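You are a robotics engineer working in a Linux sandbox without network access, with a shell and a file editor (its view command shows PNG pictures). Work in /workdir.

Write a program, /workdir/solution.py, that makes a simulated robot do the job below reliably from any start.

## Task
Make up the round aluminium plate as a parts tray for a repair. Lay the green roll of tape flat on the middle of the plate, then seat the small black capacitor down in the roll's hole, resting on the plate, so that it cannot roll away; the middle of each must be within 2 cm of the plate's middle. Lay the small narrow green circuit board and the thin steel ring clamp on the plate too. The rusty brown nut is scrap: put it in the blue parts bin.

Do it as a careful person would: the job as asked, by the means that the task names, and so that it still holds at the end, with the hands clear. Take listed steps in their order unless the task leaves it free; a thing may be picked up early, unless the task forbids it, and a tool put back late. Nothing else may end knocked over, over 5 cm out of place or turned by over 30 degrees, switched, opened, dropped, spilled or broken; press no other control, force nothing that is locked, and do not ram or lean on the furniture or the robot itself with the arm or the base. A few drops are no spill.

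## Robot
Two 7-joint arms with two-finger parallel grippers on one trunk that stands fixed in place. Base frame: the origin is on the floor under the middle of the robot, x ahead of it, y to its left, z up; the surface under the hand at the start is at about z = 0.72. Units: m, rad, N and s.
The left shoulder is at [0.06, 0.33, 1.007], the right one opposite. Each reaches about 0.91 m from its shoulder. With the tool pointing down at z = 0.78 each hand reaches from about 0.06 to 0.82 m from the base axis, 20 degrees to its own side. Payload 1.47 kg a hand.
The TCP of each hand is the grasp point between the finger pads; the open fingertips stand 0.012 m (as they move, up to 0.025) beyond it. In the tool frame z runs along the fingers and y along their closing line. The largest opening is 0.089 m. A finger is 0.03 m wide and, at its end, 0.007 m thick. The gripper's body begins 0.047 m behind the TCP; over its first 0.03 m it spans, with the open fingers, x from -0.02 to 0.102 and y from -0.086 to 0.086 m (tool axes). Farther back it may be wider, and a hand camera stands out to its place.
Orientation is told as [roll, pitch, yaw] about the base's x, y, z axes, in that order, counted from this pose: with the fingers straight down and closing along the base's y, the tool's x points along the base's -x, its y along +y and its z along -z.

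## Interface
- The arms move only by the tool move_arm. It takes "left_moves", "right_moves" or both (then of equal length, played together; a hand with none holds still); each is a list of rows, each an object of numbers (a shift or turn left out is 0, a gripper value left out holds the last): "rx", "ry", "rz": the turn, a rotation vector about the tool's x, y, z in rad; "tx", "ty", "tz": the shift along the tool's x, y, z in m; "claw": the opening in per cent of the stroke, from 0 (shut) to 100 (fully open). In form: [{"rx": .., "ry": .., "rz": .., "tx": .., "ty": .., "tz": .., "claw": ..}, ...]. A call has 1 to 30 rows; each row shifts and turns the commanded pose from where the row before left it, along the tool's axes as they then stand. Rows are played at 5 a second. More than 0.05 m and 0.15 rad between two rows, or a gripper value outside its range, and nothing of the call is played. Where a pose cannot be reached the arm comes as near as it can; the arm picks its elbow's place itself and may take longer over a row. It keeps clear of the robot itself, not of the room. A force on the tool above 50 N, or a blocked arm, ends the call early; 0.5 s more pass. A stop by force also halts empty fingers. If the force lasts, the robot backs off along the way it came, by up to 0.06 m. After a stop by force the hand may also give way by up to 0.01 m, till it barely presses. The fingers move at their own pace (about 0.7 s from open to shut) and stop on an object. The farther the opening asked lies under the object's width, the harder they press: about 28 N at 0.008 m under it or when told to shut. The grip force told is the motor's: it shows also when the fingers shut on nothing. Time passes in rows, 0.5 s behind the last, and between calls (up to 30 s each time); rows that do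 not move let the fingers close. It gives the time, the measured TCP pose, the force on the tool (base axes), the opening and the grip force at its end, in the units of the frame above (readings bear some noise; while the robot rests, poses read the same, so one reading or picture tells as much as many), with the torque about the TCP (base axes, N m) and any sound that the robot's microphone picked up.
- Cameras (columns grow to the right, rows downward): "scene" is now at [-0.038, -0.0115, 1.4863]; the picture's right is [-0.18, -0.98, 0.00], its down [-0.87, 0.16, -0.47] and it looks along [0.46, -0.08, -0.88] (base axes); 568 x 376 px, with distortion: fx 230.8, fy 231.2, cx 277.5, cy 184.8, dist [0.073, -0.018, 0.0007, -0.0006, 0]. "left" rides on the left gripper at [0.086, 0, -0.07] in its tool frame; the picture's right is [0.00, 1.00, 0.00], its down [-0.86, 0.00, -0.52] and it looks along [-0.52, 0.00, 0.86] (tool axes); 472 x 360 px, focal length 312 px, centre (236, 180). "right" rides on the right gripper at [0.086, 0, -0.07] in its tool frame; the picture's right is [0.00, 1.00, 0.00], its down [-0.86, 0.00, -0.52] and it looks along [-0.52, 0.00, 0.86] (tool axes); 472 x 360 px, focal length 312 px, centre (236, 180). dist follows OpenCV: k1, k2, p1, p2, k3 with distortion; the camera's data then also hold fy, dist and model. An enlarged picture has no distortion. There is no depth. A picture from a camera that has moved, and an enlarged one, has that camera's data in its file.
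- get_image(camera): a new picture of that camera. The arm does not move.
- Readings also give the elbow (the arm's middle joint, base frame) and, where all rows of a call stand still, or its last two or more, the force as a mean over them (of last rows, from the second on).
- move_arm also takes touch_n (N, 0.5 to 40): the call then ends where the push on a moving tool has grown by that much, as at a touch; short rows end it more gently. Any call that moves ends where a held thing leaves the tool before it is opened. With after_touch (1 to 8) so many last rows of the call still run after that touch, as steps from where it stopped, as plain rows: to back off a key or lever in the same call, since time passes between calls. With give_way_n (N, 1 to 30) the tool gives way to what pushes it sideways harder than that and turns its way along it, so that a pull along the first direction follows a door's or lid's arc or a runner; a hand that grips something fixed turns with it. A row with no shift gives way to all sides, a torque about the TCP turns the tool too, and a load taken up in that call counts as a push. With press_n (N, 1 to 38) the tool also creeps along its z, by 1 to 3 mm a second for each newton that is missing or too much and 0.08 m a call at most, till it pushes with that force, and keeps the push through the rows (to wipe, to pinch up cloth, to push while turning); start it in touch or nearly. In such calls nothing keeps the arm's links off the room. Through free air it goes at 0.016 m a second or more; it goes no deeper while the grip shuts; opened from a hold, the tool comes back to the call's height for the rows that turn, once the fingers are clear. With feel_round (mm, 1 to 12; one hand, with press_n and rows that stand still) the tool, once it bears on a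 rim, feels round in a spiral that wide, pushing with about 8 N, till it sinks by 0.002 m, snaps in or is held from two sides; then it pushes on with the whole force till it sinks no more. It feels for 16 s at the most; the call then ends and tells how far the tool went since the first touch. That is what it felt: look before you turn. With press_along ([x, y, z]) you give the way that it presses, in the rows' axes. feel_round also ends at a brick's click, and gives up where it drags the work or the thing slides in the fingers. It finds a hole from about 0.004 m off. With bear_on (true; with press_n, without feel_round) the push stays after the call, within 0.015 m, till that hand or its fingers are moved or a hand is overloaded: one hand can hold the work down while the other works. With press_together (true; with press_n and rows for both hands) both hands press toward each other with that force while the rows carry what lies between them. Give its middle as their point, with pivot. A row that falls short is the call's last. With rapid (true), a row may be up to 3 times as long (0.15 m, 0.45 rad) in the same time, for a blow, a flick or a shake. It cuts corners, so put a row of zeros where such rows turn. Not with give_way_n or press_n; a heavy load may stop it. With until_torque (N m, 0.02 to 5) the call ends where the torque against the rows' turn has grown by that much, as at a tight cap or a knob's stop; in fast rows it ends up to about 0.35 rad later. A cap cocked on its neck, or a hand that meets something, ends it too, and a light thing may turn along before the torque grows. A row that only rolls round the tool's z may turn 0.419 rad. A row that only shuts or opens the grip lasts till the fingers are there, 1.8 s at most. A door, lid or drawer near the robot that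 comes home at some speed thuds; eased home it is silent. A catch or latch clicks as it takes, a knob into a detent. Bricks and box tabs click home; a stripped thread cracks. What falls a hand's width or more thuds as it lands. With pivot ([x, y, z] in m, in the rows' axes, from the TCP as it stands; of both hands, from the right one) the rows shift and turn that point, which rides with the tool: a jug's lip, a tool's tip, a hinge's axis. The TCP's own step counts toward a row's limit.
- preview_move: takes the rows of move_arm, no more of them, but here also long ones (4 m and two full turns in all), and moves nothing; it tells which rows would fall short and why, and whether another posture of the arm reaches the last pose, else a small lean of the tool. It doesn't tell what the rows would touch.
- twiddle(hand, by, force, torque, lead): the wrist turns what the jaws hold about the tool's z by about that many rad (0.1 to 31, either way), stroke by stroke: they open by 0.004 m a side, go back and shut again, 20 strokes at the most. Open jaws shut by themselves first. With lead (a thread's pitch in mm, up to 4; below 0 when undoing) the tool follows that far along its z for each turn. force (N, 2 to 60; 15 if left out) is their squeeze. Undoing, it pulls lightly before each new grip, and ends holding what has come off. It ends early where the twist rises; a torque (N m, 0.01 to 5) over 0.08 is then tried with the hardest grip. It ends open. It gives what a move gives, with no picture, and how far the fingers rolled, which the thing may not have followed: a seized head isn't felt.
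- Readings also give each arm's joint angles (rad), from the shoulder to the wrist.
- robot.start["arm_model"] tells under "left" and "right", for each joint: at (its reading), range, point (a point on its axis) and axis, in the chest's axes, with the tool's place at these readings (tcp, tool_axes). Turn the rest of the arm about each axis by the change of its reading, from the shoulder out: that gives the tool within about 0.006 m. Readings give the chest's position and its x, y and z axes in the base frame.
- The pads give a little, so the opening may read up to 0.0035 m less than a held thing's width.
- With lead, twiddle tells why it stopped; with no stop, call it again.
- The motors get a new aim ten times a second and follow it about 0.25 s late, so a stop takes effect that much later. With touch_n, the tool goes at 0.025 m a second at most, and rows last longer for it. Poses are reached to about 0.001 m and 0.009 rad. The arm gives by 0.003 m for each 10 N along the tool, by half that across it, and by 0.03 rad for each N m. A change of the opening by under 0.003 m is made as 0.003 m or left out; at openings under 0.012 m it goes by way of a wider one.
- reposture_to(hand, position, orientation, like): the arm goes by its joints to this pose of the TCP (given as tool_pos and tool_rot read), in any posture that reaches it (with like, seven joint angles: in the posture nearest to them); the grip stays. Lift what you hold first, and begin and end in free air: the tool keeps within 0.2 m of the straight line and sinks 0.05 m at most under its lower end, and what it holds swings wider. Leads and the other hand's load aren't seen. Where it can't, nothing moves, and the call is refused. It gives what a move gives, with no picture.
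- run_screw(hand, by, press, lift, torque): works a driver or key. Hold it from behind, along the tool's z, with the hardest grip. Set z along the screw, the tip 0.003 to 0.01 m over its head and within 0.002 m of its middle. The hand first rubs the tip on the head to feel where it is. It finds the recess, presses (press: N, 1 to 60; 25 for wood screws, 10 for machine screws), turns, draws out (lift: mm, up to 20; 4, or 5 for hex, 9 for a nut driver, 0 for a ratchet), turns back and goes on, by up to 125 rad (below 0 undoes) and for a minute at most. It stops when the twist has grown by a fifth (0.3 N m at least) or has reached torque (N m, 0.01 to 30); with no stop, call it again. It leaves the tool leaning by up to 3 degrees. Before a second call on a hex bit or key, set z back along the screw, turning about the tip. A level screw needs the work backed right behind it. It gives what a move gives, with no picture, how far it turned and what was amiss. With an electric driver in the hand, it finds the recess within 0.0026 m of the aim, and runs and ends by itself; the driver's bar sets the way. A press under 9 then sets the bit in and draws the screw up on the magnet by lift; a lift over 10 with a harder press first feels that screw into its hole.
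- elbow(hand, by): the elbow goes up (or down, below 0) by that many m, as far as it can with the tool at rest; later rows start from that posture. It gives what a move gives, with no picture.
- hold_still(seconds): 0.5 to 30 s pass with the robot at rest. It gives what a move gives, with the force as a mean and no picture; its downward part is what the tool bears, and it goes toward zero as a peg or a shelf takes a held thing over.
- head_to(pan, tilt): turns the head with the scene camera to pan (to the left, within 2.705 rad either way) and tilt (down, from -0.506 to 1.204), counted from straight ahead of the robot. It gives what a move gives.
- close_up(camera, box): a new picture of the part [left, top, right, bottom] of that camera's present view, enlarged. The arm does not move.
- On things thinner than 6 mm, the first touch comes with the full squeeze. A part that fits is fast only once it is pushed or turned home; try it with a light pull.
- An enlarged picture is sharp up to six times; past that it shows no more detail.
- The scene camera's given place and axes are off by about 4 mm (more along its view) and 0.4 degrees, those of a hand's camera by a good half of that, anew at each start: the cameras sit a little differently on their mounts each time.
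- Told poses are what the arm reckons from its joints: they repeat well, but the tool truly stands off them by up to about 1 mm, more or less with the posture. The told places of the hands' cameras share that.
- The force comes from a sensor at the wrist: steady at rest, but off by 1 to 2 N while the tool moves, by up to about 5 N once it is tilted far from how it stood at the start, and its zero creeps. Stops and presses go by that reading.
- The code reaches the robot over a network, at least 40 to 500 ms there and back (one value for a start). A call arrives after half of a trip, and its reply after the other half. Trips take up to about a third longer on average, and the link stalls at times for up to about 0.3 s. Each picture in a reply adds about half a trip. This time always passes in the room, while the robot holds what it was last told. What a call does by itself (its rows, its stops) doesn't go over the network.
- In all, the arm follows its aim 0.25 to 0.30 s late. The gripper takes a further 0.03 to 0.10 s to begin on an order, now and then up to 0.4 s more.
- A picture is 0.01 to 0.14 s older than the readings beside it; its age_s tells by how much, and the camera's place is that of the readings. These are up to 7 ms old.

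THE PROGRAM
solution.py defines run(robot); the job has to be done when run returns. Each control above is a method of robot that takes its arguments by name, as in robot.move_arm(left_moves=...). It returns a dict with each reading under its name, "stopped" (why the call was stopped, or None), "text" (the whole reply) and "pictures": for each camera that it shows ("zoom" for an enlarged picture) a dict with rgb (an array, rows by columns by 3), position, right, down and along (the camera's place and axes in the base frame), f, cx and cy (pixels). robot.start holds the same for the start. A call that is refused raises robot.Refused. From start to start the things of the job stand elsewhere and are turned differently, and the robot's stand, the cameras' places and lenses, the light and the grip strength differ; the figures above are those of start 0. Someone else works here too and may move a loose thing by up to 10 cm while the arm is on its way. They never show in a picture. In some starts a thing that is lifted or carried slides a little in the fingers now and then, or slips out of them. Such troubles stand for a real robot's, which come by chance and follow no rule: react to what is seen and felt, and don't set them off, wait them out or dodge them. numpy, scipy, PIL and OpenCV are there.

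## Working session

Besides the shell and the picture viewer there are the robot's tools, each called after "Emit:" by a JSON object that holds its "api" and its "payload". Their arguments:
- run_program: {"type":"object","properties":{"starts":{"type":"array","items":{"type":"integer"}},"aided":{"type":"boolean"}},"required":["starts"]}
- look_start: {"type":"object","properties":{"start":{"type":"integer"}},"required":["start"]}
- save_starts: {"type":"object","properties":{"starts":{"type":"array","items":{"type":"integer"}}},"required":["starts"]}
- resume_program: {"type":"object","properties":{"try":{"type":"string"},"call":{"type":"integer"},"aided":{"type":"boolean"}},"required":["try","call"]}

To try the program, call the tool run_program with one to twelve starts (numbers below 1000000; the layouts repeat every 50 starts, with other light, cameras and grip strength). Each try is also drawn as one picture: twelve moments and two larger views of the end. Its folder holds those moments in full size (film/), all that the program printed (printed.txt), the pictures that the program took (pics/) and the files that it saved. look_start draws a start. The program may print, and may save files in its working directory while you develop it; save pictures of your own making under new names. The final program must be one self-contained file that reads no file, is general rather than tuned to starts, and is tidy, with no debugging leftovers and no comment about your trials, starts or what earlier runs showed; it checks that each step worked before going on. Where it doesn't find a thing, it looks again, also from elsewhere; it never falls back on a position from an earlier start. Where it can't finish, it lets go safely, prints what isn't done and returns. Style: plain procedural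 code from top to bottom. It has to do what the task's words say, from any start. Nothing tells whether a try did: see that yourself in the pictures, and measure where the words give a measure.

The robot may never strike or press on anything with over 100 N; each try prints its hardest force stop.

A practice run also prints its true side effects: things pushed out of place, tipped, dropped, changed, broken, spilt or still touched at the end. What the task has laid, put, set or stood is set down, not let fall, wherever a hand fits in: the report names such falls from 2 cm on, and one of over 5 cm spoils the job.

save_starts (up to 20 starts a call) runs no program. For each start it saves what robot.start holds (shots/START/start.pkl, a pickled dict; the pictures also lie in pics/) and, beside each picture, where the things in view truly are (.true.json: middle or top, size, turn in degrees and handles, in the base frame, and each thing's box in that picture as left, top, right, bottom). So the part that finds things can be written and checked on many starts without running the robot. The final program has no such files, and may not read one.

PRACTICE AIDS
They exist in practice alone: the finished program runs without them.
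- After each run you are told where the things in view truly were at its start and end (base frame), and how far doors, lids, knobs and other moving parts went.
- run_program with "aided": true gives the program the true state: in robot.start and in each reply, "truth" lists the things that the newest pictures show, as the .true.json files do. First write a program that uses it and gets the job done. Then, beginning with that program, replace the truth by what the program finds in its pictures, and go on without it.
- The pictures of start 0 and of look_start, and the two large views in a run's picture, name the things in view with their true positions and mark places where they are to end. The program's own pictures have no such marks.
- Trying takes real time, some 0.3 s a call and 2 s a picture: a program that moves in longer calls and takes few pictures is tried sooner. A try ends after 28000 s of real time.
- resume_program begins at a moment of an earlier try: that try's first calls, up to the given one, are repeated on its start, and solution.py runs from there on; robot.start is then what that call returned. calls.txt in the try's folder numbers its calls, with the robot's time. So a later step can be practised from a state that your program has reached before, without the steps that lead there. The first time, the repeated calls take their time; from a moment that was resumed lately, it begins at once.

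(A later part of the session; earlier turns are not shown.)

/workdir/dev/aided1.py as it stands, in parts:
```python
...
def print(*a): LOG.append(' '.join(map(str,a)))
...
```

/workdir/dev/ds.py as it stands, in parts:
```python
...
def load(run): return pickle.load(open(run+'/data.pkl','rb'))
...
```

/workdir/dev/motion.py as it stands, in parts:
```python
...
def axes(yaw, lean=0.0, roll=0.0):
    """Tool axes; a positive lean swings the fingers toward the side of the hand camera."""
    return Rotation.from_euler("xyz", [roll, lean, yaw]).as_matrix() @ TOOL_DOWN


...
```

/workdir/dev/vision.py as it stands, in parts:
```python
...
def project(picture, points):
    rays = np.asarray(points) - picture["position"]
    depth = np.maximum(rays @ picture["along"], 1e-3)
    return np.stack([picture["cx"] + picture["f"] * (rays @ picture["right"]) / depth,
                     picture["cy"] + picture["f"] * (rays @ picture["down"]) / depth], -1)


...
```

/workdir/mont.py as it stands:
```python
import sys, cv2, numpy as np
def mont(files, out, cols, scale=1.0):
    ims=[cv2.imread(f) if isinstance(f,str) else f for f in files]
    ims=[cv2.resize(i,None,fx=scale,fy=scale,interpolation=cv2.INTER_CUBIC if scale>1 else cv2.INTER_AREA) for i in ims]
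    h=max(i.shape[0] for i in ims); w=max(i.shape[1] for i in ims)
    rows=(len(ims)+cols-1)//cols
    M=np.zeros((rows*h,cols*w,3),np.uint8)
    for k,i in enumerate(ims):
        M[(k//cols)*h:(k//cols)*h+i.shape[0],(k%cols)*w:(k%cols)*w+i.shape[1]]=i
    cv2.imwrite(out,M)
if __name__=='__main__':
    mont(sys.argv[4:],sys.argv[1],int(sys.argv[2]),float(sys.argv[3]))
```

```bash
cd /workdir && cat dev/vision.py && cat dev/ev.py dev/rep.py dev/vw.py dev/ds.py
```

```text
# ---------------------------------------------------------------- seeing
PLATE_RADIUS, PLATE_RIM = 0.148, 0.017
BIN_SIZE = np.array([0.235, 0.15, 0.125])
TAPE_HEIGHT = 0.019
TURNS = np.linspace(0, 2 * np.pi, 48, endpoint=False)


def project(picture, points):
    rays = np.asarray(points) - picture["position"]
    depth = np.maximum(rays @ picture["along"], 1e-3)
    return np.stack([picture["cx"] + picture["f"] * (rays @ picture["right"]) / depth,
                     picture["cy"] + picture["f"] * (rays @ picture["down"]) / depth], -1)


def plan_view(picture, z, centre=None, half=0.45, pitch=None):
    """The picture laid out on the level z as a map (rows along x), with the colour cues of the parts."""
    eye, (height, width) = picture["position"], picture["rgb"].shape[:2]
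    corners = np.array([[0, 0], [width, 0], [0, height], [width, height], [width / 2, height / 2]])
    rays = (picture["along"] + np.outer(corners[:, 0] - picture["cx"], picture["right"]) / picture["f"]
            + np.outer(corners[:, 1] - picture["cy"], picture["down"]) / picture["f"])
    ground = eye[:2] + rays[:, :2] * ((z - eye[2]) / np.minimum(rays[:, 2], -0.2))[:, None]
    centre = ground[4] if centre is None else centre
    low = np.minimum(np.maximum(ground.min(0), centre - half), centre - 0.03)
    high = np.maximum(np.minimum(ground.max(0), centre + half), centre + 0.03)
    pixel = np.linalg.norm(at(centre, z) - eye) / picture["f"]
    pitch = pitch or float(np.clip(pixel, 0.0004, 0.001))
    xs, ys = np.meshgrid(np.arange(low[0], high[0], pitch), np.arange(low[1], high[1], pitch), indexing="ij")
    uv = project(picture, np.stack([xs, ys, np.full_like(xs, z)], -1)).astype(np.float32) - 0.5
    seen = (uv[..., 0] > 0) & (uv[..., 0] < width - 1) & (uv[..., 1] > 0) & (uv[..., 1] < height - 1)
    smooth = cv2.GaussianBlur(picture["rgb"].astype(np.float32), (0, 0), max(0.7, 0.5 * pitch / pixel))
    red, green, blue = cv2.split(np.log(cv2.remap(smooth, uv, None, cv2.INTER_LINEAR, borderMode=cv2.BORDER_REPLICATE) + 6))
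    light, warm, pink = (red + green + blue) / 3, red - blue, (red + blue) / 2 - green
    pale = seen & (np.abs(warm + 0.08) < 0.2) & (np.abs(pink + 0.02) < 0.11)
    pale = pale if pale.sum() > 100 else np.ones_like(seen)
    bright = np.percentile(light[pale], 80)
    warm = warm - np.median(warm[pale & (light >= bright - 0.25)])
    bare = seen & (light > bright - 0.65) & (np.abs(warm - 0.01) < 0.11) & (np.abs(pink + 0.02) < 0.11)
    return {"eye": eye, "z": z, "origin": low, "pitch": pitch, "xy": np.stack([xs, ys], -1),
            "seen": seen.astype(np.float32), "bare": bare.astype(np.float32), "warm": warm, "light": light,
            "dark": np.clip(bright - light - 0.25, 0, 0.7) / 0.7,
            "green": np.clip(-pink - 0.07, 0, 0.3) / 0.3,
            "steel": np.clip(warm, -0.05, 0.2) / 0.2,
            "blue": np.clip(blue - green - 0.2, 0, 0.2) / 0.2,
            "metal": np.clip(pink + 0.08, 0, 0.09) / 0.075 * bare}


def sample(view, cue, points):
    """A cue at points of the map, given as an array of shape (..., n, 2)."""
    cells = ((points - view["origin"]) / view["pitch"]).astype(np.float32).reshape(-1, points.shape[-2], 2)
    border = cv2.BORDER_CONSTANT if cue in ("seen", "bare") else cv2.BORDER_REPLICATE
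    values = cv2.remap(view[cue], np.ascontiguousarray(cells[..., ::-1]), None, cv2.INTER_LINEAR, borderMode=border)
    return values.reshape(points.shape[:-1])


def on_map(view, points):
    """Where points in space appear on the map."""
    eye = view["eye"]
    return eye[:2] + (points[:, :2] - eye[:2]) * ((eye[2] - view["z"]) / (eye[2] - points[:, 2:]))


def circle(radius, z, turns=TURNS):
    return np.c_[radius * np.cos(turns), radius * np.sin(turns), np.full(len(turns), z)]


def box(length, width, z):
    return np.array([[x * length / 2, y * width / 2, z] for x in (-1, 1) for y in (-1, 1)])


def barrel(x):
    return np.c_[np.full(len(TURNS), x), 0.008 * np.cos(TURNS), 0.008 + 0.008 * np.sin(TURNS)]


# Each shape: its colour cue, its turn of symmetry (0 if round), and its outlines as
# (corner points, +1 if the cue lies inside the outline and -1 if outside).
SHAPES = {
    "tape": ("green", 0, [(np.r_[circle(0.0305, 0), circle(0.0305, TAPE_HEIGHT)], 1), (circle(0.0197, TAPE_HEIGHT), -1)]),
    "board": ("green", np.pi, [(box(0.085, 0.02, 0.0066), 1)]),
    "capacitor": ("dark", np.pi, [(np.r_[barrel(-0.0107), barrel(0.0107)], 1)]),
    "upright capacitor": ("dark", 0, [(np.r_[circle(0.008, 0), circle(0.008, 0.0215)], 1)]),
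    "nut": ("dark", np.pi / 3, [(np.r_[circle(0.012, 0, TURNS[::8]), circle(0.012, 0.012, TURNS[::8])], 1)]),
    "clamp": ("steel", 0, [(circle(0.0155, 0.002), 1), (circle(0.012, 0.002), -1)]),
    "plate": ("metal", 0, [(circle(PLATE_RADIUS, PLATE_RIM), 1)]),
    "bin": ("blue", np.pi, [(np.r_[box(*BIN_SIZE), box(0.2, 0.125, 0)], 1)]),
}


def outline(view, shape, xy, floor, yaw):
    """Evenly spaced points of a shape's outlines on the map, and their normals away from the cue."""
    turn = np.array([[np.cos(yaw), np.sin(yaw), 0], [-np.sin(yaw), np.cos(yaw), 0], [0, 0, 1]])
    points, normals = [], []
    for corners, sense in SHAPES[shape][2]:
        flat = on_map(view, corners @ turn + at(xy, floor))
        hull = flat[cv2.convexHull((1000 * (flat - xy)).astype(np.float32), returnPoints=False)[:, 0]]
        sides = np.roll(hull, -1, 0) - hull
        lengths = np.linalg.norm(sides, axis=1)
        ends = np.cumsum(lengths)
        along = (np.arange(96) + 0.5) / 96 * ends[-1]
        side = np.searchsorted(ends, along)
        heading = sides[side] / lengths[side, None]
        points.append(hull[side] + heading * (along - ends[side] + lengths[side])[:, None])
        normals.append(sense * np.c_[heading[:, 1], -heading[:, 0]])
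    return np.concatenate(points), np.concatenate(normals)


def grid(half, step):
    line = np.arange(-half, half + step / 2, step)
    return np.stack(np.meshgrid(line, line), -1).reshape(-1, 2)


def best_pose(view, shape, xy, floor, yaws, shifts, gaps):
    """The shift and yaw at which the cue steps most sharply across the shape's outlines."""
    cue, best = SHAPES[shape][0], (-np.inf, xy, 0.0)
    for yaw in yaws:
        points, normals = outline(view, shape, xy, floor, yaw)
        points = points + shifts[:, None]
        steps = sum(sample(view, cue, points - gap * normals) - sample(view, cue, points + gap * normals) for gap in gaps)
        scores = (steps * sample(view, "seen", points)).mean(1) / len(gaps)
        if scores.max() > best[0]:
            best = (float(scores.max()), xy + shifts[scores.argmax()], yaw)
    return best


def fit(view, shape, xy, floor, span=0.009):
    """Fit a shape near xy, from coarse to fine."""
    period = SHAPES[shape][1]
    gap = {"clamp": 0.0017, "plate": 0.006, "bin": 0.008}.get(shape, 0.0025)
    yaws = np.arange(0, period, 0.12) if period else [0.0]
    score, xy, yaw = best_pose(view, shape, xy, floor, yaws, grid(span, 0.6 * gap), (gap,))
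    for step, turn in ((0.25 * gap, 0.04), (0.07 * gap, 0.012)):
        yaws = yaw + turn * np.arange(-2, 3) if period else [0.0]
        _, xy, yaw = best_pose(view, shape, xy, floor, yaws, grid(4 * step, step), (0.3 * gap, 0.7 * gap))
    score = best_pose(view, shape, xy, floor, [yaw], np.zeros((1, 2)), (0.8 * gap,))[0]
    return {"shape": shape, "xy": xy, "floor": floor, "yaw": yaw, "score": score}


def peaks(view, name, count):
    """The places where the cue of a thing stands out most from its surroundings."""
    cue = SHAPES[name][0]
    pitch = {"plate": 0.006, "bin": 0.006, "clamp": 0.001}.get(name, 0.002)
    scale = view["pitch"] / pitch
    shrink = lambda image: cv2.resize(image, None, fx=scale, fy=scale, interpolation=cv2.INTER_AREA)
    small = shrink(view[cue] * view["seen"])
    size = {"plate": 0.18, "bin": 0.18, "board": 0.056, "tape": 0.046}.get(name, 0.024)
    x, y = np.meshgrid(*[np.arange(-round(size / pitch), round(size / pitch) + 1) * pitch] * 2, indexing="ij")
    if name == "board":
        bars = [(np.abs(x * np.cos(a) + y * np.sin(a)), np.abs(y * np.cos(a) - x * np.sin(a))) for a in TURNS[:24:2]]
        kernels = [((u < 0.042) & (v < 0.009), (u < 0.052) & (v < 0.02) & ((u > 0.045) | (v > 0.012))) for u, v in bars]
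    else:
        r = np.hypot(x, y)
        inner, outer = {"tape": (0.02, 0.031), "clamp": (0.012, 0.0155), "plate": (0.09, 0.145), "bin": (0, 0.11)}.get(name, (0, 0.009))
        hole = (r < 0.85 * inner) if name in ("tape", "clamp") else False
        kernels = [((r >= inner) & (r < outer), hole | ((r > 1.15 * outer) & (r < size)))]
    response = np.max([cv2.filter2D(small, -1, (a / a.sum() - b / b.sum()).astype(np.float32), borderType=cv2.BORDER_REPLICATE)
                       for a, b in kernels], 0)
    found = []
    for _ in range(count):
        row, column = np.unravel_index(response.argmax(), response.shape)
        if response[row, column] < 0.15:
            break
        found.append(view["origin"] + (np.array([row, column]) + 0.5) * pitch - view["pitch"] / 2)
        cv2.circle(response, (int(column), int(row)), int(size / pitch * 0.8), 0, -1)
    return found


def floor_at(xy):
    """The height of what a thing at xy rests on: the bench, or the shallow dish of the plate."""
    if "plate" not in state:
        return TABLE
    out = np.linalg.norm(xy - state["plate"]["xy"])
    return TABLE + (0.0 if out > PLATE_RADIUS else float(np.interp(out, [0.09, 0.107, 0.132, 0.148], [0.002, 0.005, 0.012, 0.017])))


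def recognise(view, name, xy):
    """Fit a part at xy and weigh the fit by its colour and by the bare ground round it."""
    shapes = ("capacitor", "upright capacitor") if name == "capacitor" else (name,)
    fits = [fit(view, shape, xy, floor_at(xy)) for shape in shapes]
    part = max(fits, key=lambda f: f["score"] - 0.06 * (f["shape"] != name))
    points, normals = outline(view, part["shape"], part["xy"], part["floor"], part["yaw"])
    rim, outward = points[:96], normals[:96]
    part["bare"] = float(sample(view, "bare", rim + 0.008 * outward).mean())
    part["warm"] = float(np.median(sample(view, "warm", rim - 0.0018 * outward)))
    part["inner"] = float(np.mean([sample(view, SHAPES[name][0], rim - d * outward).mean() for d in (0.002, 0.004, 0.006)]))
    if name == "clamp":
        lobe = [sample(view, "steel", on_map(view, circle(r, 0.004) + at(part["xy"], part["floor"]))) for r in (0.0175, 0.02)]
        lobe = lobe[0] + lobe[1]
        part["yaw"] = TURNS[np.argmax(lobe + np.roll(lobe, 1) + np.roll(lobe, -1))]
    return part


def find_in(picture, name, centre=None, half=0.45):
    view = plan_view(picture, TABLE + {"tape": 0.017, "clamp": 0.002}.get(name, 0.007), centre, half)
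    return sorted((recognise(view, name, xy) for xy in peaks(view, name, 6)), key=lambda f: -f["score"])
import sys,time; sys.path.insert(0,'/workdir/dev')
from ds import *
exec(open('/workdir/dev/motion.py').read()); exec(open('/workdir/dev/vision.py').read())
N={'tape':'insulating tape','capacitor':'small black capacitor','board':'green circuit board','clamp':'steel neck clamp','nut':'rusty nut','plate':'aluminium plate','bin':'salvage bin'}
rows=[]
t0=time.time();n=0
for run in sorted(glob.glob(sys.argv[1])):
    D=load(run); T={}
    for idx,d in enumerate(D):
        T.update({k:t for t in d['truth'] for k in N if N[k]==t['name']})
        state['plate']={'xy':np.array(T['plate']['centre'][:2])}
        tag=d['tag']; w=tag.split()
        if tag in('start tile','end tile') or tag.startswith('hover full'): names=['tape','capacitor','board','clamp','nut']
        elif w[0] in('hover','low','placed'): names=[w[-1]]
        else: continue
        kind=tag if 'tile' in tag else 'full' if 'full' in tag else w[0]
        for name in names:
            c=np.array(T[name]['centre']); uv=project(d['pic'],c); H,W=d['pic']['rgb'].shape[:2]
            vis=30<uv[0]<W-30 and 30<uv[1]<H-30
            F=find_in(d['pic'],name); n+=1; hit=False
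            for f in F:
                e=f['xy']-c[:2]; ok=np.linalg.norm(e)<0.025
                if ok and hit: continue
                hit|=ok
                per={'nut':np.pi/3,'clamp':2*np.pi,'tape':1}.get(name,np.pi)
                rows.append(dict(run=run,idx=idx,kind=kind,tag=tag,name=name,ok=ok,vis=vis,e=e,ey=wrap(f['yaw']-np.radians(T[name]['yaw']),per),**f))
            if vis and not hit: rows.append(dict(run=run,idx=idx,kind=kind,tag=tag,name=name,ok=True,vis=True,score=-1,miss=1,xy=c[:2]))
print((time.time()-t0)/n,'s per find')
pickle.dump(rows,open('/tmp/rows.pkl','wb'))
import pickle,numpy as np
R=pickle.load(open('/tmp/rows.pkl','rb'))
q=lambda v:' '.join('%.2f'%x for x in np.percentile(v,[0,5,50,100])) if len(v) else '-'
for name in ['tape','capacitor','board','clamp','nut']:
    for kind in ['start tile','end tile','full','hover','low','placed']:
        A=[r for r in R if r['name']==name and r['kind']==kind]
        P=[r for r in A if r['ok'] and r['vis'] and 'miss' not in r]; M=[r for r in A if 'miss' in r]; F=[r for r in A if not r['ok'] and r['bare']>0.35]
        if not P: continue
        print(name[:5],kind[:5].ljust(5),'n',len(P),'miss',len(M),'| score',q([r['score'] for r in P]),'| bare %.2f'%min(r['bare'] for r in P),'| warm %.2f %.2f'%(min(r['warm'] for r in P),max(r['warm'] for r in P)),'| err %.1f %.1f'%tuple(np.percentile([1000*np.linalg.norm(r['e']) for r in P],[50,100])),'| yaw %.2f'%max(abs(r['ey']) for r in P),'| up',sum(r['shape']!=name for r in P),'| FP',[round(r['score'],2) for r in sorted(F,key=lambda r:-r['score']) if name not in('nut','capacitor') or (r['warm']>0.12)==(name=='nut')][:3])
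import sys; sys.path.insert(0,'/workdir/dev')
from ds import *
exec(open('/workdir/dev/motion.py').read()); exec(open('/workdir/dev/vision.py').read())
R=pickle.load(open('/tmp/rows.pkl','rb'))
cache={}
def crop(r):
    if r['run'] not in cache: cache.clear(); cache[r['run']]=load(r['run'])
    pic=cache[r['run']][r['idx']]['pic']; z=0.727
    h=0.06 if r['name'] in('board','tape') else 0.035
    xs,ys=np.meshgrid(np.linspace(-h,h,150)+r['xy'][0],np.linspace(-h,h,150)+r['xy'][1],indexing='ij')
    uv=project(pic,np.stack([xs,ys,xs*0+z],-1)).astype(np.float32)-0.5
    im=cv2.remap(np.ascontiguousarray(pic['rgb'][...,::-1]),uv,None,cv2.INTER_LINEAR)
    if 'shape' in r:
        p,_=outline({'eye':pic['position'],'z':z},r['shape'],r['xy'],r['floor'],r['yaw'])
        for a in ((p-r['xy']+h)/(2*h)*149)[::3]: cv2.circle(im,(int(round(a[1])),int(round(a[0]))),0,(0,0,255),-1)
    cv2.putText(im,'%s %s %.2f'%(r['run'].split('start')[1],r['kind'][:3],r['score']),(2,12),0,0.42,(0,255,255),1)
    if 'bare' in r: cv2.putText(im,'b%.2f w%.2f i%.2f'%(r['bare'],r['warm'],r['inner']),(2,145),0,0.42,(0,255,255),1)
    return im
def pick(f,key,n=12):
    L=sorted([r for r in R if f(r)],key=key); out=[];seen={}
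    for r in L:
        k=(r['run'],tuple((r['xy']*30).round()))
        if k in seen: continue
        seen[k]=1; out.append(r)
        if len(out)==n: break
    return [crop(r) for r in out]+[np.zeros((150,150,3),np.uint8)]*(n-len(out))
tp=lambda n:(lambda r:r['name']==n and r['ok'] and r['vis'] and not(n in('capacitor','nut') and r['kind'] in('end tile','placed')))
fp=lambda n:(lambda r:r['name']==n and not r['ok'] and r['bare']>0.35 and (n not in('nut','capacitor') or (r['warm']>0.12)==(n=='nut')))
lo=lambda r:r['score']; hi=lambda r:-r['score']
mont(eval(sys.argv[1]),'/workdir/v/a.png',12)
import pickle, glob, numpy as np, cv2, sys
sys.path.insert(0,'/workdir')
from mont import mont
def load(run): return pickle.load(open(run+'/data.pkl','rb'))
def show(run,tags,out,cols=5,scale=0.8):
    ims=[]
    for d in load(run):
        if any(d['tag'].startswith(t) for t in tags):
            im=np.ascontiguousarray(d['pic']['rgb'][...,::-1]); cv2.putText(im,d['tag'],(5,20),0,0.6,(0,255,255),2); ims.append(im)
    mont(ims,out,cols,scale)
if __name__=='__main__': show(sys.argv[1],sys.argv[2].split(','),'/workdir/v/a.png')
```

```bash
cd /workdir && python3 dev/ds.py runs/008_start3 "start full,start tile,plate,hover full,bin" && cp v/a.png v/b.png && python3 dev/ds.py runs/008_start3 "hover tape,hover cap,hover board,hover clamp,hover nut,low,held,over,down,placed" && cat runs/008_start3/log.txt
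```

```text
tape left yaw 0.21 lean 0.00 skew 0.00 cost 0.00 floor 0.7204333333333334 xyerr [-0.3  0.1] [0.724, 0.316, -0.438, 2.487, 0.347, 0.389, -2.946]
  width 0.0609 19.9 [0.3, 0.0, 0.3] tips at 0.7235
  set down tape 0.7227 expected 0.722 w 0.0609
  err [2. 1.] 0.722 0
capacitor left yaw 2.04 lean 0.00 skew 0.00 cost 0.23 floor 0.7200533333333334 xyerr [-0.6 -0.4] [1.129, -0.01, -0.51, 2.878, -0.019, 0.272, -0.464]
  width 0.0219 23.9 [0.5, -0.2, 0.2] tips at 0.7270
  set down capacitor 0.7342 expected 0.734 w 0.0219
  err [ 0. -1.] 0.721 8
board left yaw 2.37 lean 0.25 skew 0.44 cost 1.61 floor 0.7200946678699243 xyerr [-0.3 -0.3] [0.489, 1.215, -0.284, 0.866, 0.457, 0.883, -0.613]
  width 0.0204 20.1 [-0.7, 0.3, 2.9] tips at 0.7226
  set down board 0.7222 expected 0.722 w 0.0204
  err [0.6 0.4] 0.722 0
clamp left yaw 0.91 lean 0.00 skew 0.00 cost 0.07 floor 0.720493076923077 xyerr [ 0.5 -0.7] [0.536, 0.555, -0.326, 2.026, 0.304, 0.604, -2.227]
  width 0.0327 24.1 [-0.1, 0.0, 1.3] tips at 0.7209
  set down clamp 0.7224 expected 0.722 w 0.0327
  err [-0.6  2. ] 0.722 0
nut left yaw 0.49 lean 0.00 skew 0.00 cost 0.00 floor 0.7201133333333334 xyerr [ 0.2 -0.2] [0.483, 0.199, -0.546, 2.623, 0.295, 0.356, -2.985]
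  width 0.0207 24.3 [0.4, -0.2, 0.4] tips at 0.7213
  set down nut 0.7198 expected 0.72 w 0.0207
  err [0. 1.] 0.72 0
nut right yaw 0.49 lean 0.00 skew 0.00 cost 0.00 floor 0.7203933333333333 xyerr [-0.3  0.7] [1.122, 0.782, -0.244, 1.6, 0.248, 0.785, -2.859]
  width 0.0207 21.3 [-0.2, 0.3, 0.6] tips at 0.7214
  set down nut 0.7241 expected 0.723 w 0.0207
  err [0.9 0.8] 0.724 0
```

View /workdir/v/b.png

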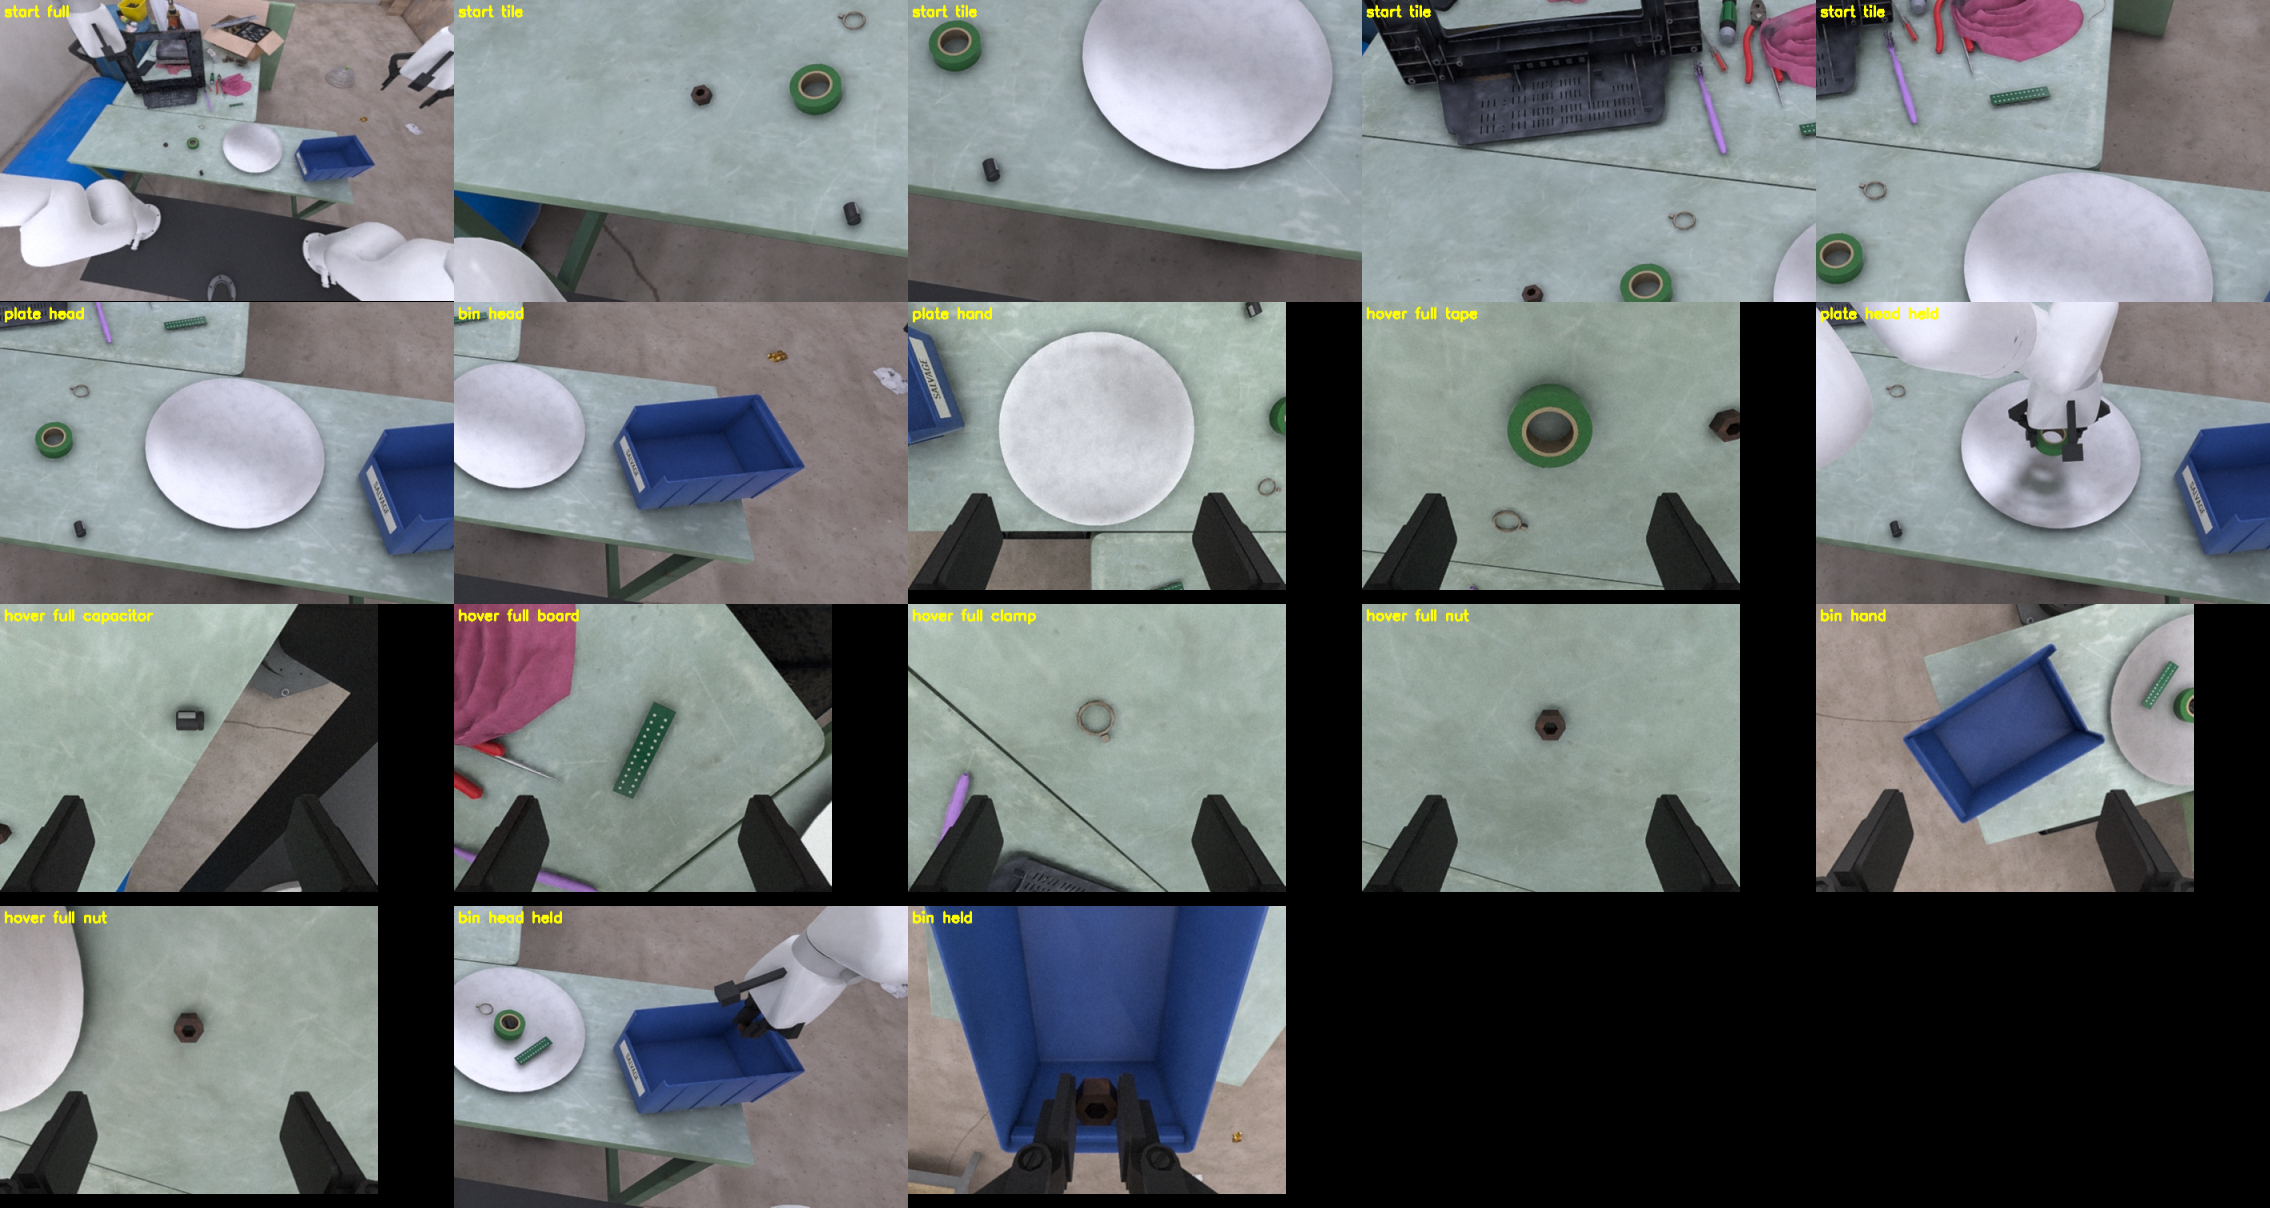

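View /workdir/v/a.png

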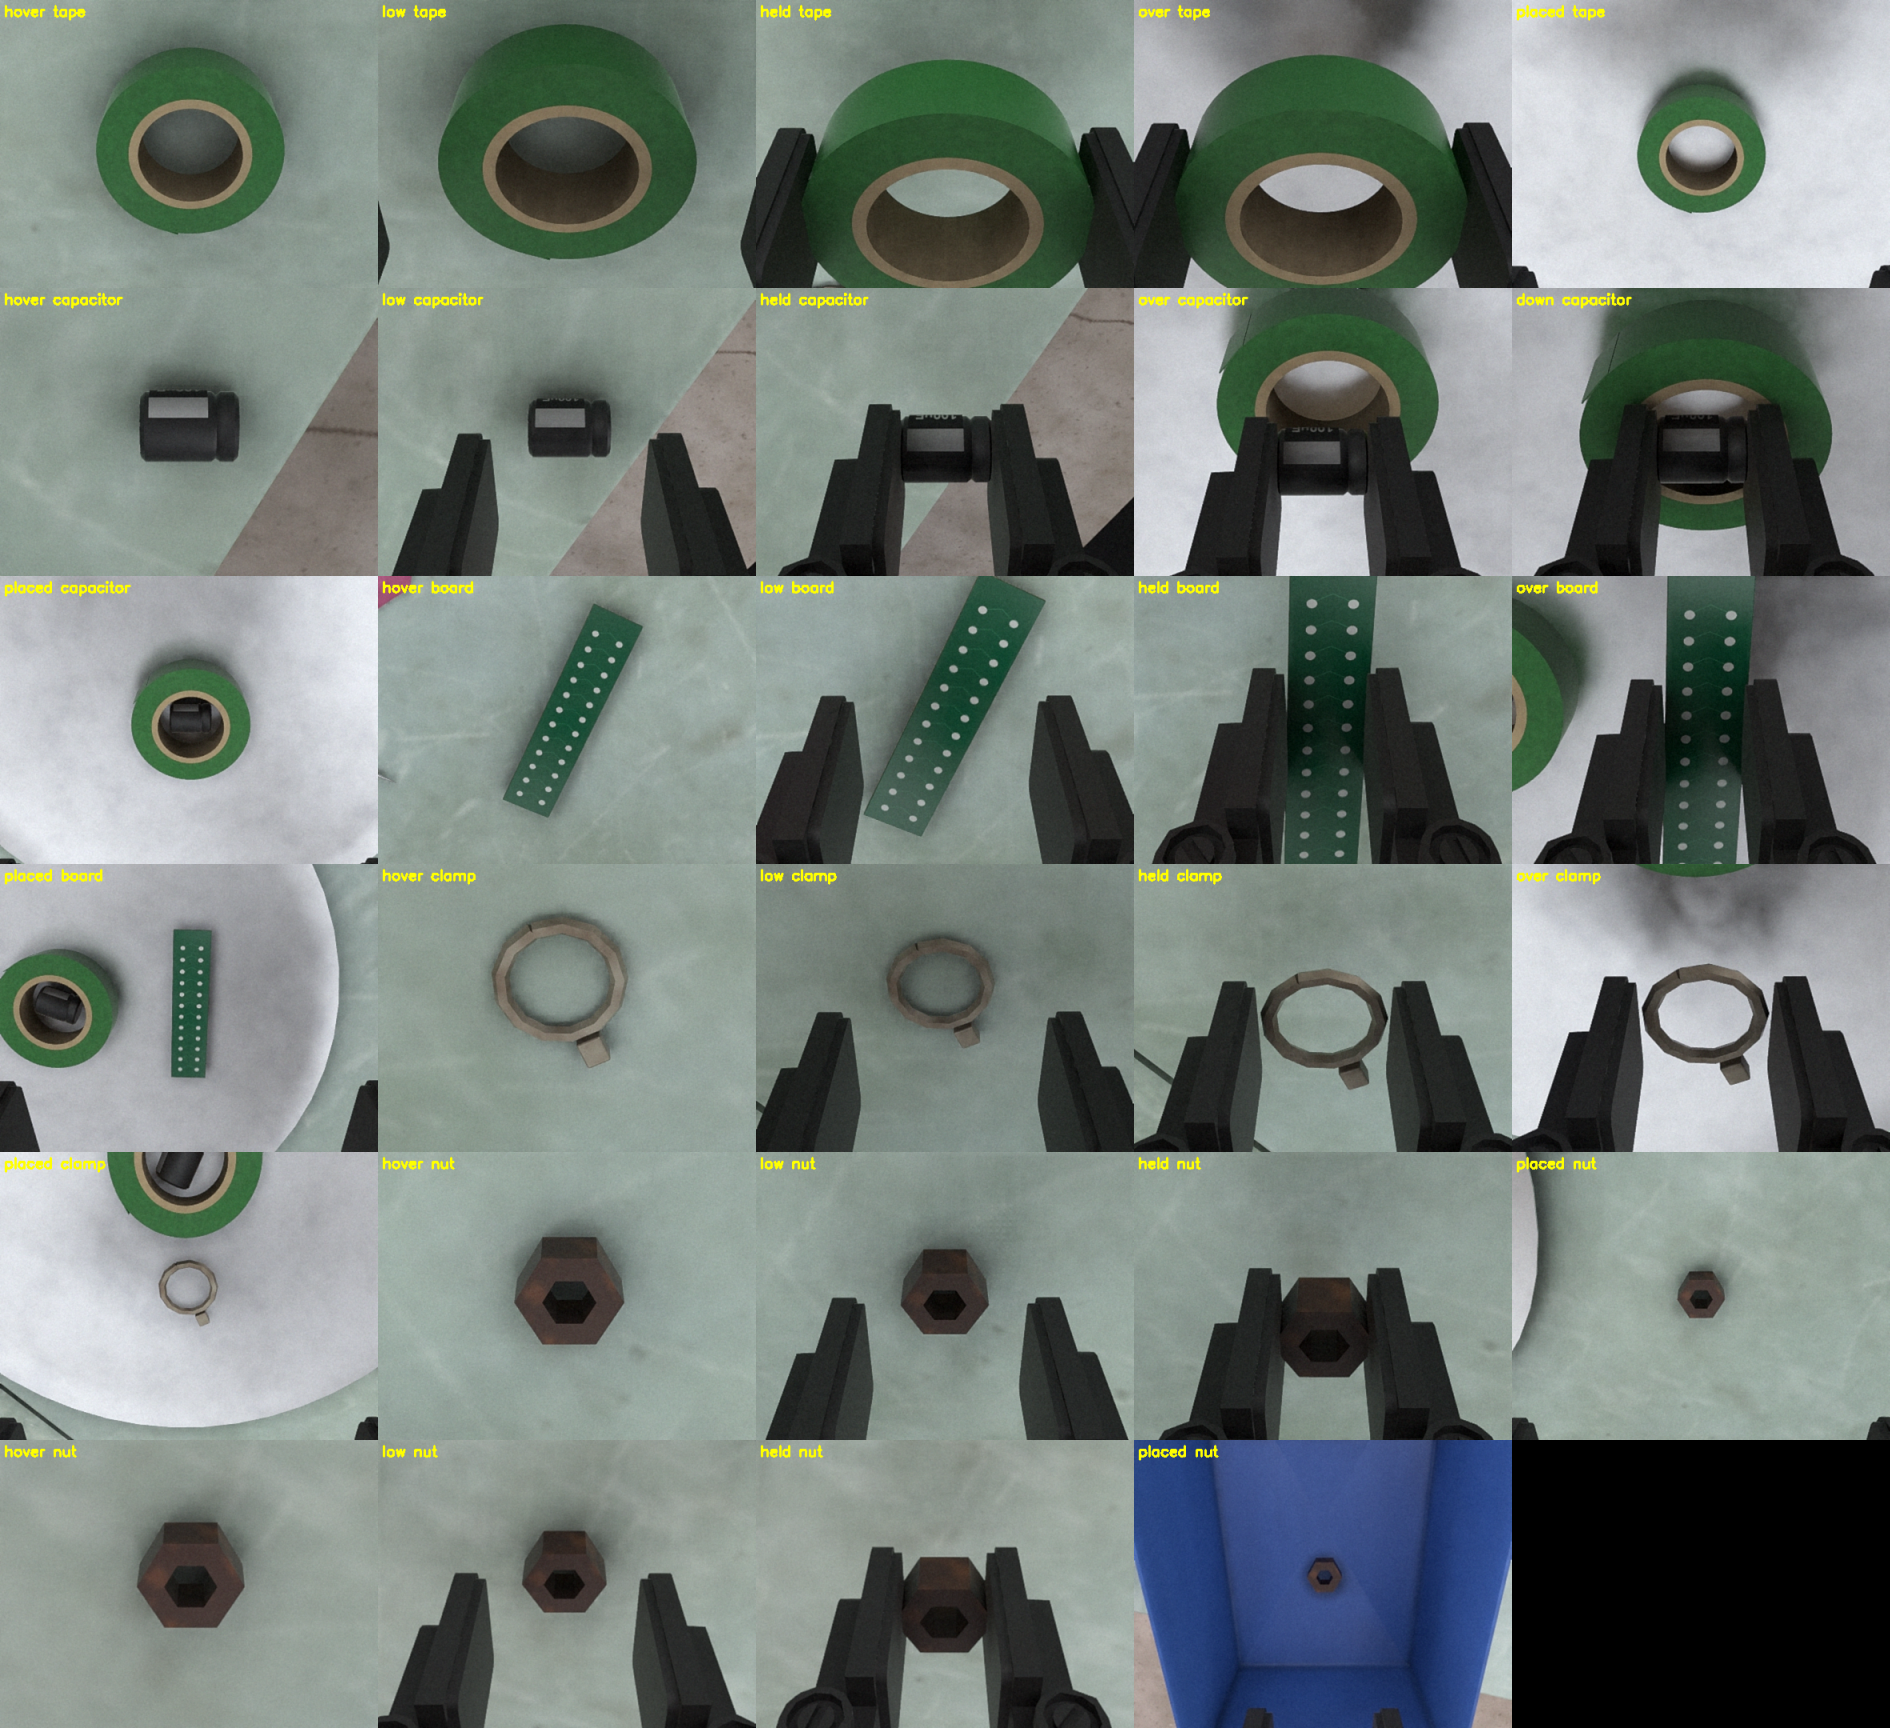

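```bash
cd /workdir && cat > dev/cal.py <<'E'
import sys; sys.path.insert(0,'/workdir/dev')
from ds import *
from scipy.optimize import minimize
exec(open('/workdir/dev/motion.py').read()); exec(open('/workdir/dev/vision.py').read())
P=[]
for s in range(35):
    st=pickle.load(open(f'/workdir/shots/{s}/start.pkl','rb'))
    for h in('left','right'):
        P.append((s,h,st['pictures'][h],np.array(st[h+'_tool_pos']),st[h+'_tool_rot'],st[h+'_gripper_width']))
print(sorted(set(p[5] for p in P)))
s,h,pic,pos,rot,w=P[0]; R=axes(rot[2],rot[1],rot[0]); print(R.T@(pic['position']-pos),R.T@pic['right'],R.T@pic['down'],R.T@pic['along'],pic['f'],pic['cx'],pic['cy'])
ims=[]
for k in (1,7,13,22):
    s,h,pic,pos,rot,w=P[k]
    g=(255*(pic['rgb'][225:360,330:472,::-1]/255.)**0.6).astype(np.uint8)
    ims.append(cv2.resize(g,None,fx=4,fy=4,interpolation=cv2.INTER_CUBIC))
mont(ims,'/workdir/v/a.png',4)
E
python3 dev/cal.py
```

```text
[0.0887, 0.0888, 0.0889, 0.089]
[ 0.08616003  0.0003     -0.07007246] [-2.00799599e-04  1.00000000e+00 -3.99599200e-04] [-8.56235089e-01 -3.00000000e-04 -5.16688564e-01] [-5.16688564e-01  2.00000000e-04  8.56235089e-01] 311.9 236.0 180.0
```

View /workdir/v/a.png

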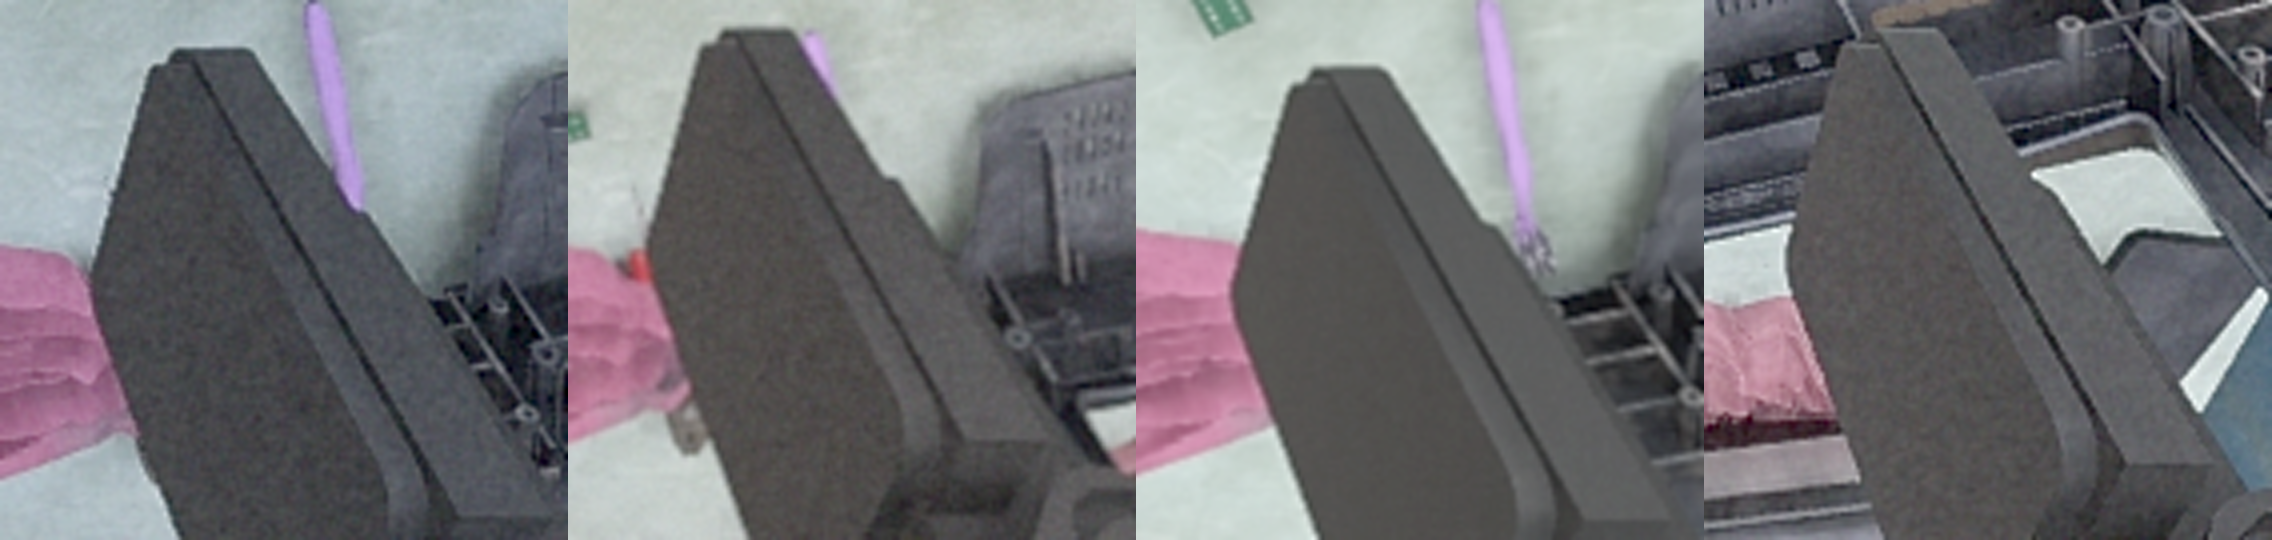

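```bash
cd /workdir && cat > dev/cal.py <<'E'
import sys; sys.path.insert(0,'/workdir/dev')
from ds import *
from scipy.optimize import minimize
exec(open('/workdir/dev/motion.py').read()); exec(open('/workdir/dev/vision.py').read())
CAM=dict(position=np.array([0.086,0,-0.07]),right=np.array([0,1.,0]),down=np.array([-0.8562,0,-0.5167]),along=np.array([-0.5167,0,0.8562]),f=311.9,cx=236,cy=180)
def edges(m):
    yi,yb,yo,xf,xb,zt=m
    E=[((xf,yo,zt-0.018),(xf,yo,zt-0.002),8),((xf,yo-0.001,zt),(xf,yo-0.005,zt),10),((xf-0.004,yi,zt),(xb+0.003,yi,zt),12),((xb,yi,zt-0.003),(xb,yb,zt-0.022),10)]
    pts=[];nrm=[]
    for a,b,n in E:
        for s in(1,-1):
            p=np.linspace(a,b,n)*[1,s,1]; d=np.diff(project(CAM,p[[0,-1]]),axis=0)[0]
            pts.append(p); nrm.append(np.tile(s*np.array([-d[1],d[0]])/np.hypot(*d),(n,1)))
    return np.concatenate(pts),np.concatenate(nrm)
def prep(pic): return np.log(cv2.GaussianBlur(pic['rgb'].mean(2).astype(np.float32),(0,0),0.8)+40)
def score(L,pts,nrm,shifts,gap):
    uv=(project(CAM,pts-shifts[:,None])-0.5).astype(np.float32); n=(gap*nrm).astype(np.float32)
    return (cv2.remap(L,uv+n,None,cv2.INTER_LINEAR,borderMode=cv2.BORDER_REPLICATE)-cv2.remap(L,uv-n,None,cv2.INTER_LINEAR,borderMode=cv2.BORDER_REPLICATE)).mean(1)
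cube=np.stack(np.meshgrid(*[np.arange(-8,9)]*3),-1).reshape(-1,3)
def cal(L,m):
    pts,nrm=edges(m); sh=np.zeros(3)
    for step,gap in((0.001,2.5),(0.0002,1.0)):
        S=sh+cube*step; sc=score(L,pts,nrm,S,gap); sh=S[sc.argmax()]
    return sh,score(L,pts,nrm,sh[None],2.5)[0]
if __name__=='__main__':
    P=[]
    for s in range(35):
        st=pickle.load(open(f'/workdir/shots/{s}/start.pkl','rb'))
        for h in('left','right'): P.append(prep(st['pictures'][h]))
    m=np.array([0.0455,0.0455,0.0525,0.015,-0.015,0.0124])
    for it in range(4):
        R=[cal(L,m) for L in P]; sh=np.array([r[0] for r in R]); sc=np.array([r[1] for r in R])
        g=sc>np.percentile(sc,20)
        print('m',(m*1000).round(2),'mean',(sh[g].mean(0)*1000).round(2),'sd',(sh[g].std(0)*1000).round(2),'score',np.percentile(sc,[0,10,50,100]).round(2))
        f=lambda x:-sum(score(L,*edges(x/1000),(s_)[None],1.0)[0] for L,s_,k in zip(P,sh,g) if k)
        m=minimize(f,m*1000,method='Nelder-Mead',options=dict(xatol=0.02,fatol=0.002,initial_simplex=np.r_[[m*1000],m*1000+np.eye(6)*0.7])).x/1000
        mean=sh[g].mean(0); m[3:5]-=mean[0]; m[5]-=mean[2]
    print(m)
    ims=[]
    for k in (1,7,13,22,30,41,50,63):
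        s_,_=cal(P[k],m); pts,nrm=edges(m); uv=project(CAM,pts-s_)
        g=cv2.resize(cv2.normalize(P[k][225:360,330:472],None,0,255,cv2.NORM_MINMAX).astype(np.uint8),None,fx=4,fy=4,interpolation=cv2.INTER_CUBIC); g=cv2.cvtColor(g,cv2.COLOR_GRAY2BGR)
        for (u,v),n in zip(uv,nrm): cv2.line(g,(int((u-330)*4),int((v-225)*4)),(int((u+n[0]*2-330)*4),int((v+n[1]*2-225)*4)),(0,0,255),1)
        ims.append(g)
    mont(ims,'/workdir/v/a.png',4,0.8)
E
python3 dev/cal.py
```

```text
m [ 45.5  45.5  52.5  15.  -15.   12.4] mean [ 0.61 -0.18  0.54] sd [2.   1.36 2.59] score [0.49 0.52 0.67 0.85]
m [ 45.4   45.4   52.96  14.38 -15.61  11.82] mean [ 0.   -0.13  0.1 ] sd [2.01 1.35 2.6 ] score [0.49 0.54 0.69 0.87]
m [ 45.44  45.38  53.07  14.28 -15.61  11.8 ] mean [-0.01 -0.14  0.01] sd [2.01 1.35 2.65] score [0.49 0.53 0.69 0.87]
m [ 45.47  45.42  53.1   14.26 -15.65  11.83] mean [ 0.03 -0.14 -0.02] sd [2.01 1.35 2.61] score [0.49 0.53 0.69 0.87]
[ 0.04552565  0.04547441  0.0531711   0.01414819 -0.01579697  0.01194965]
```

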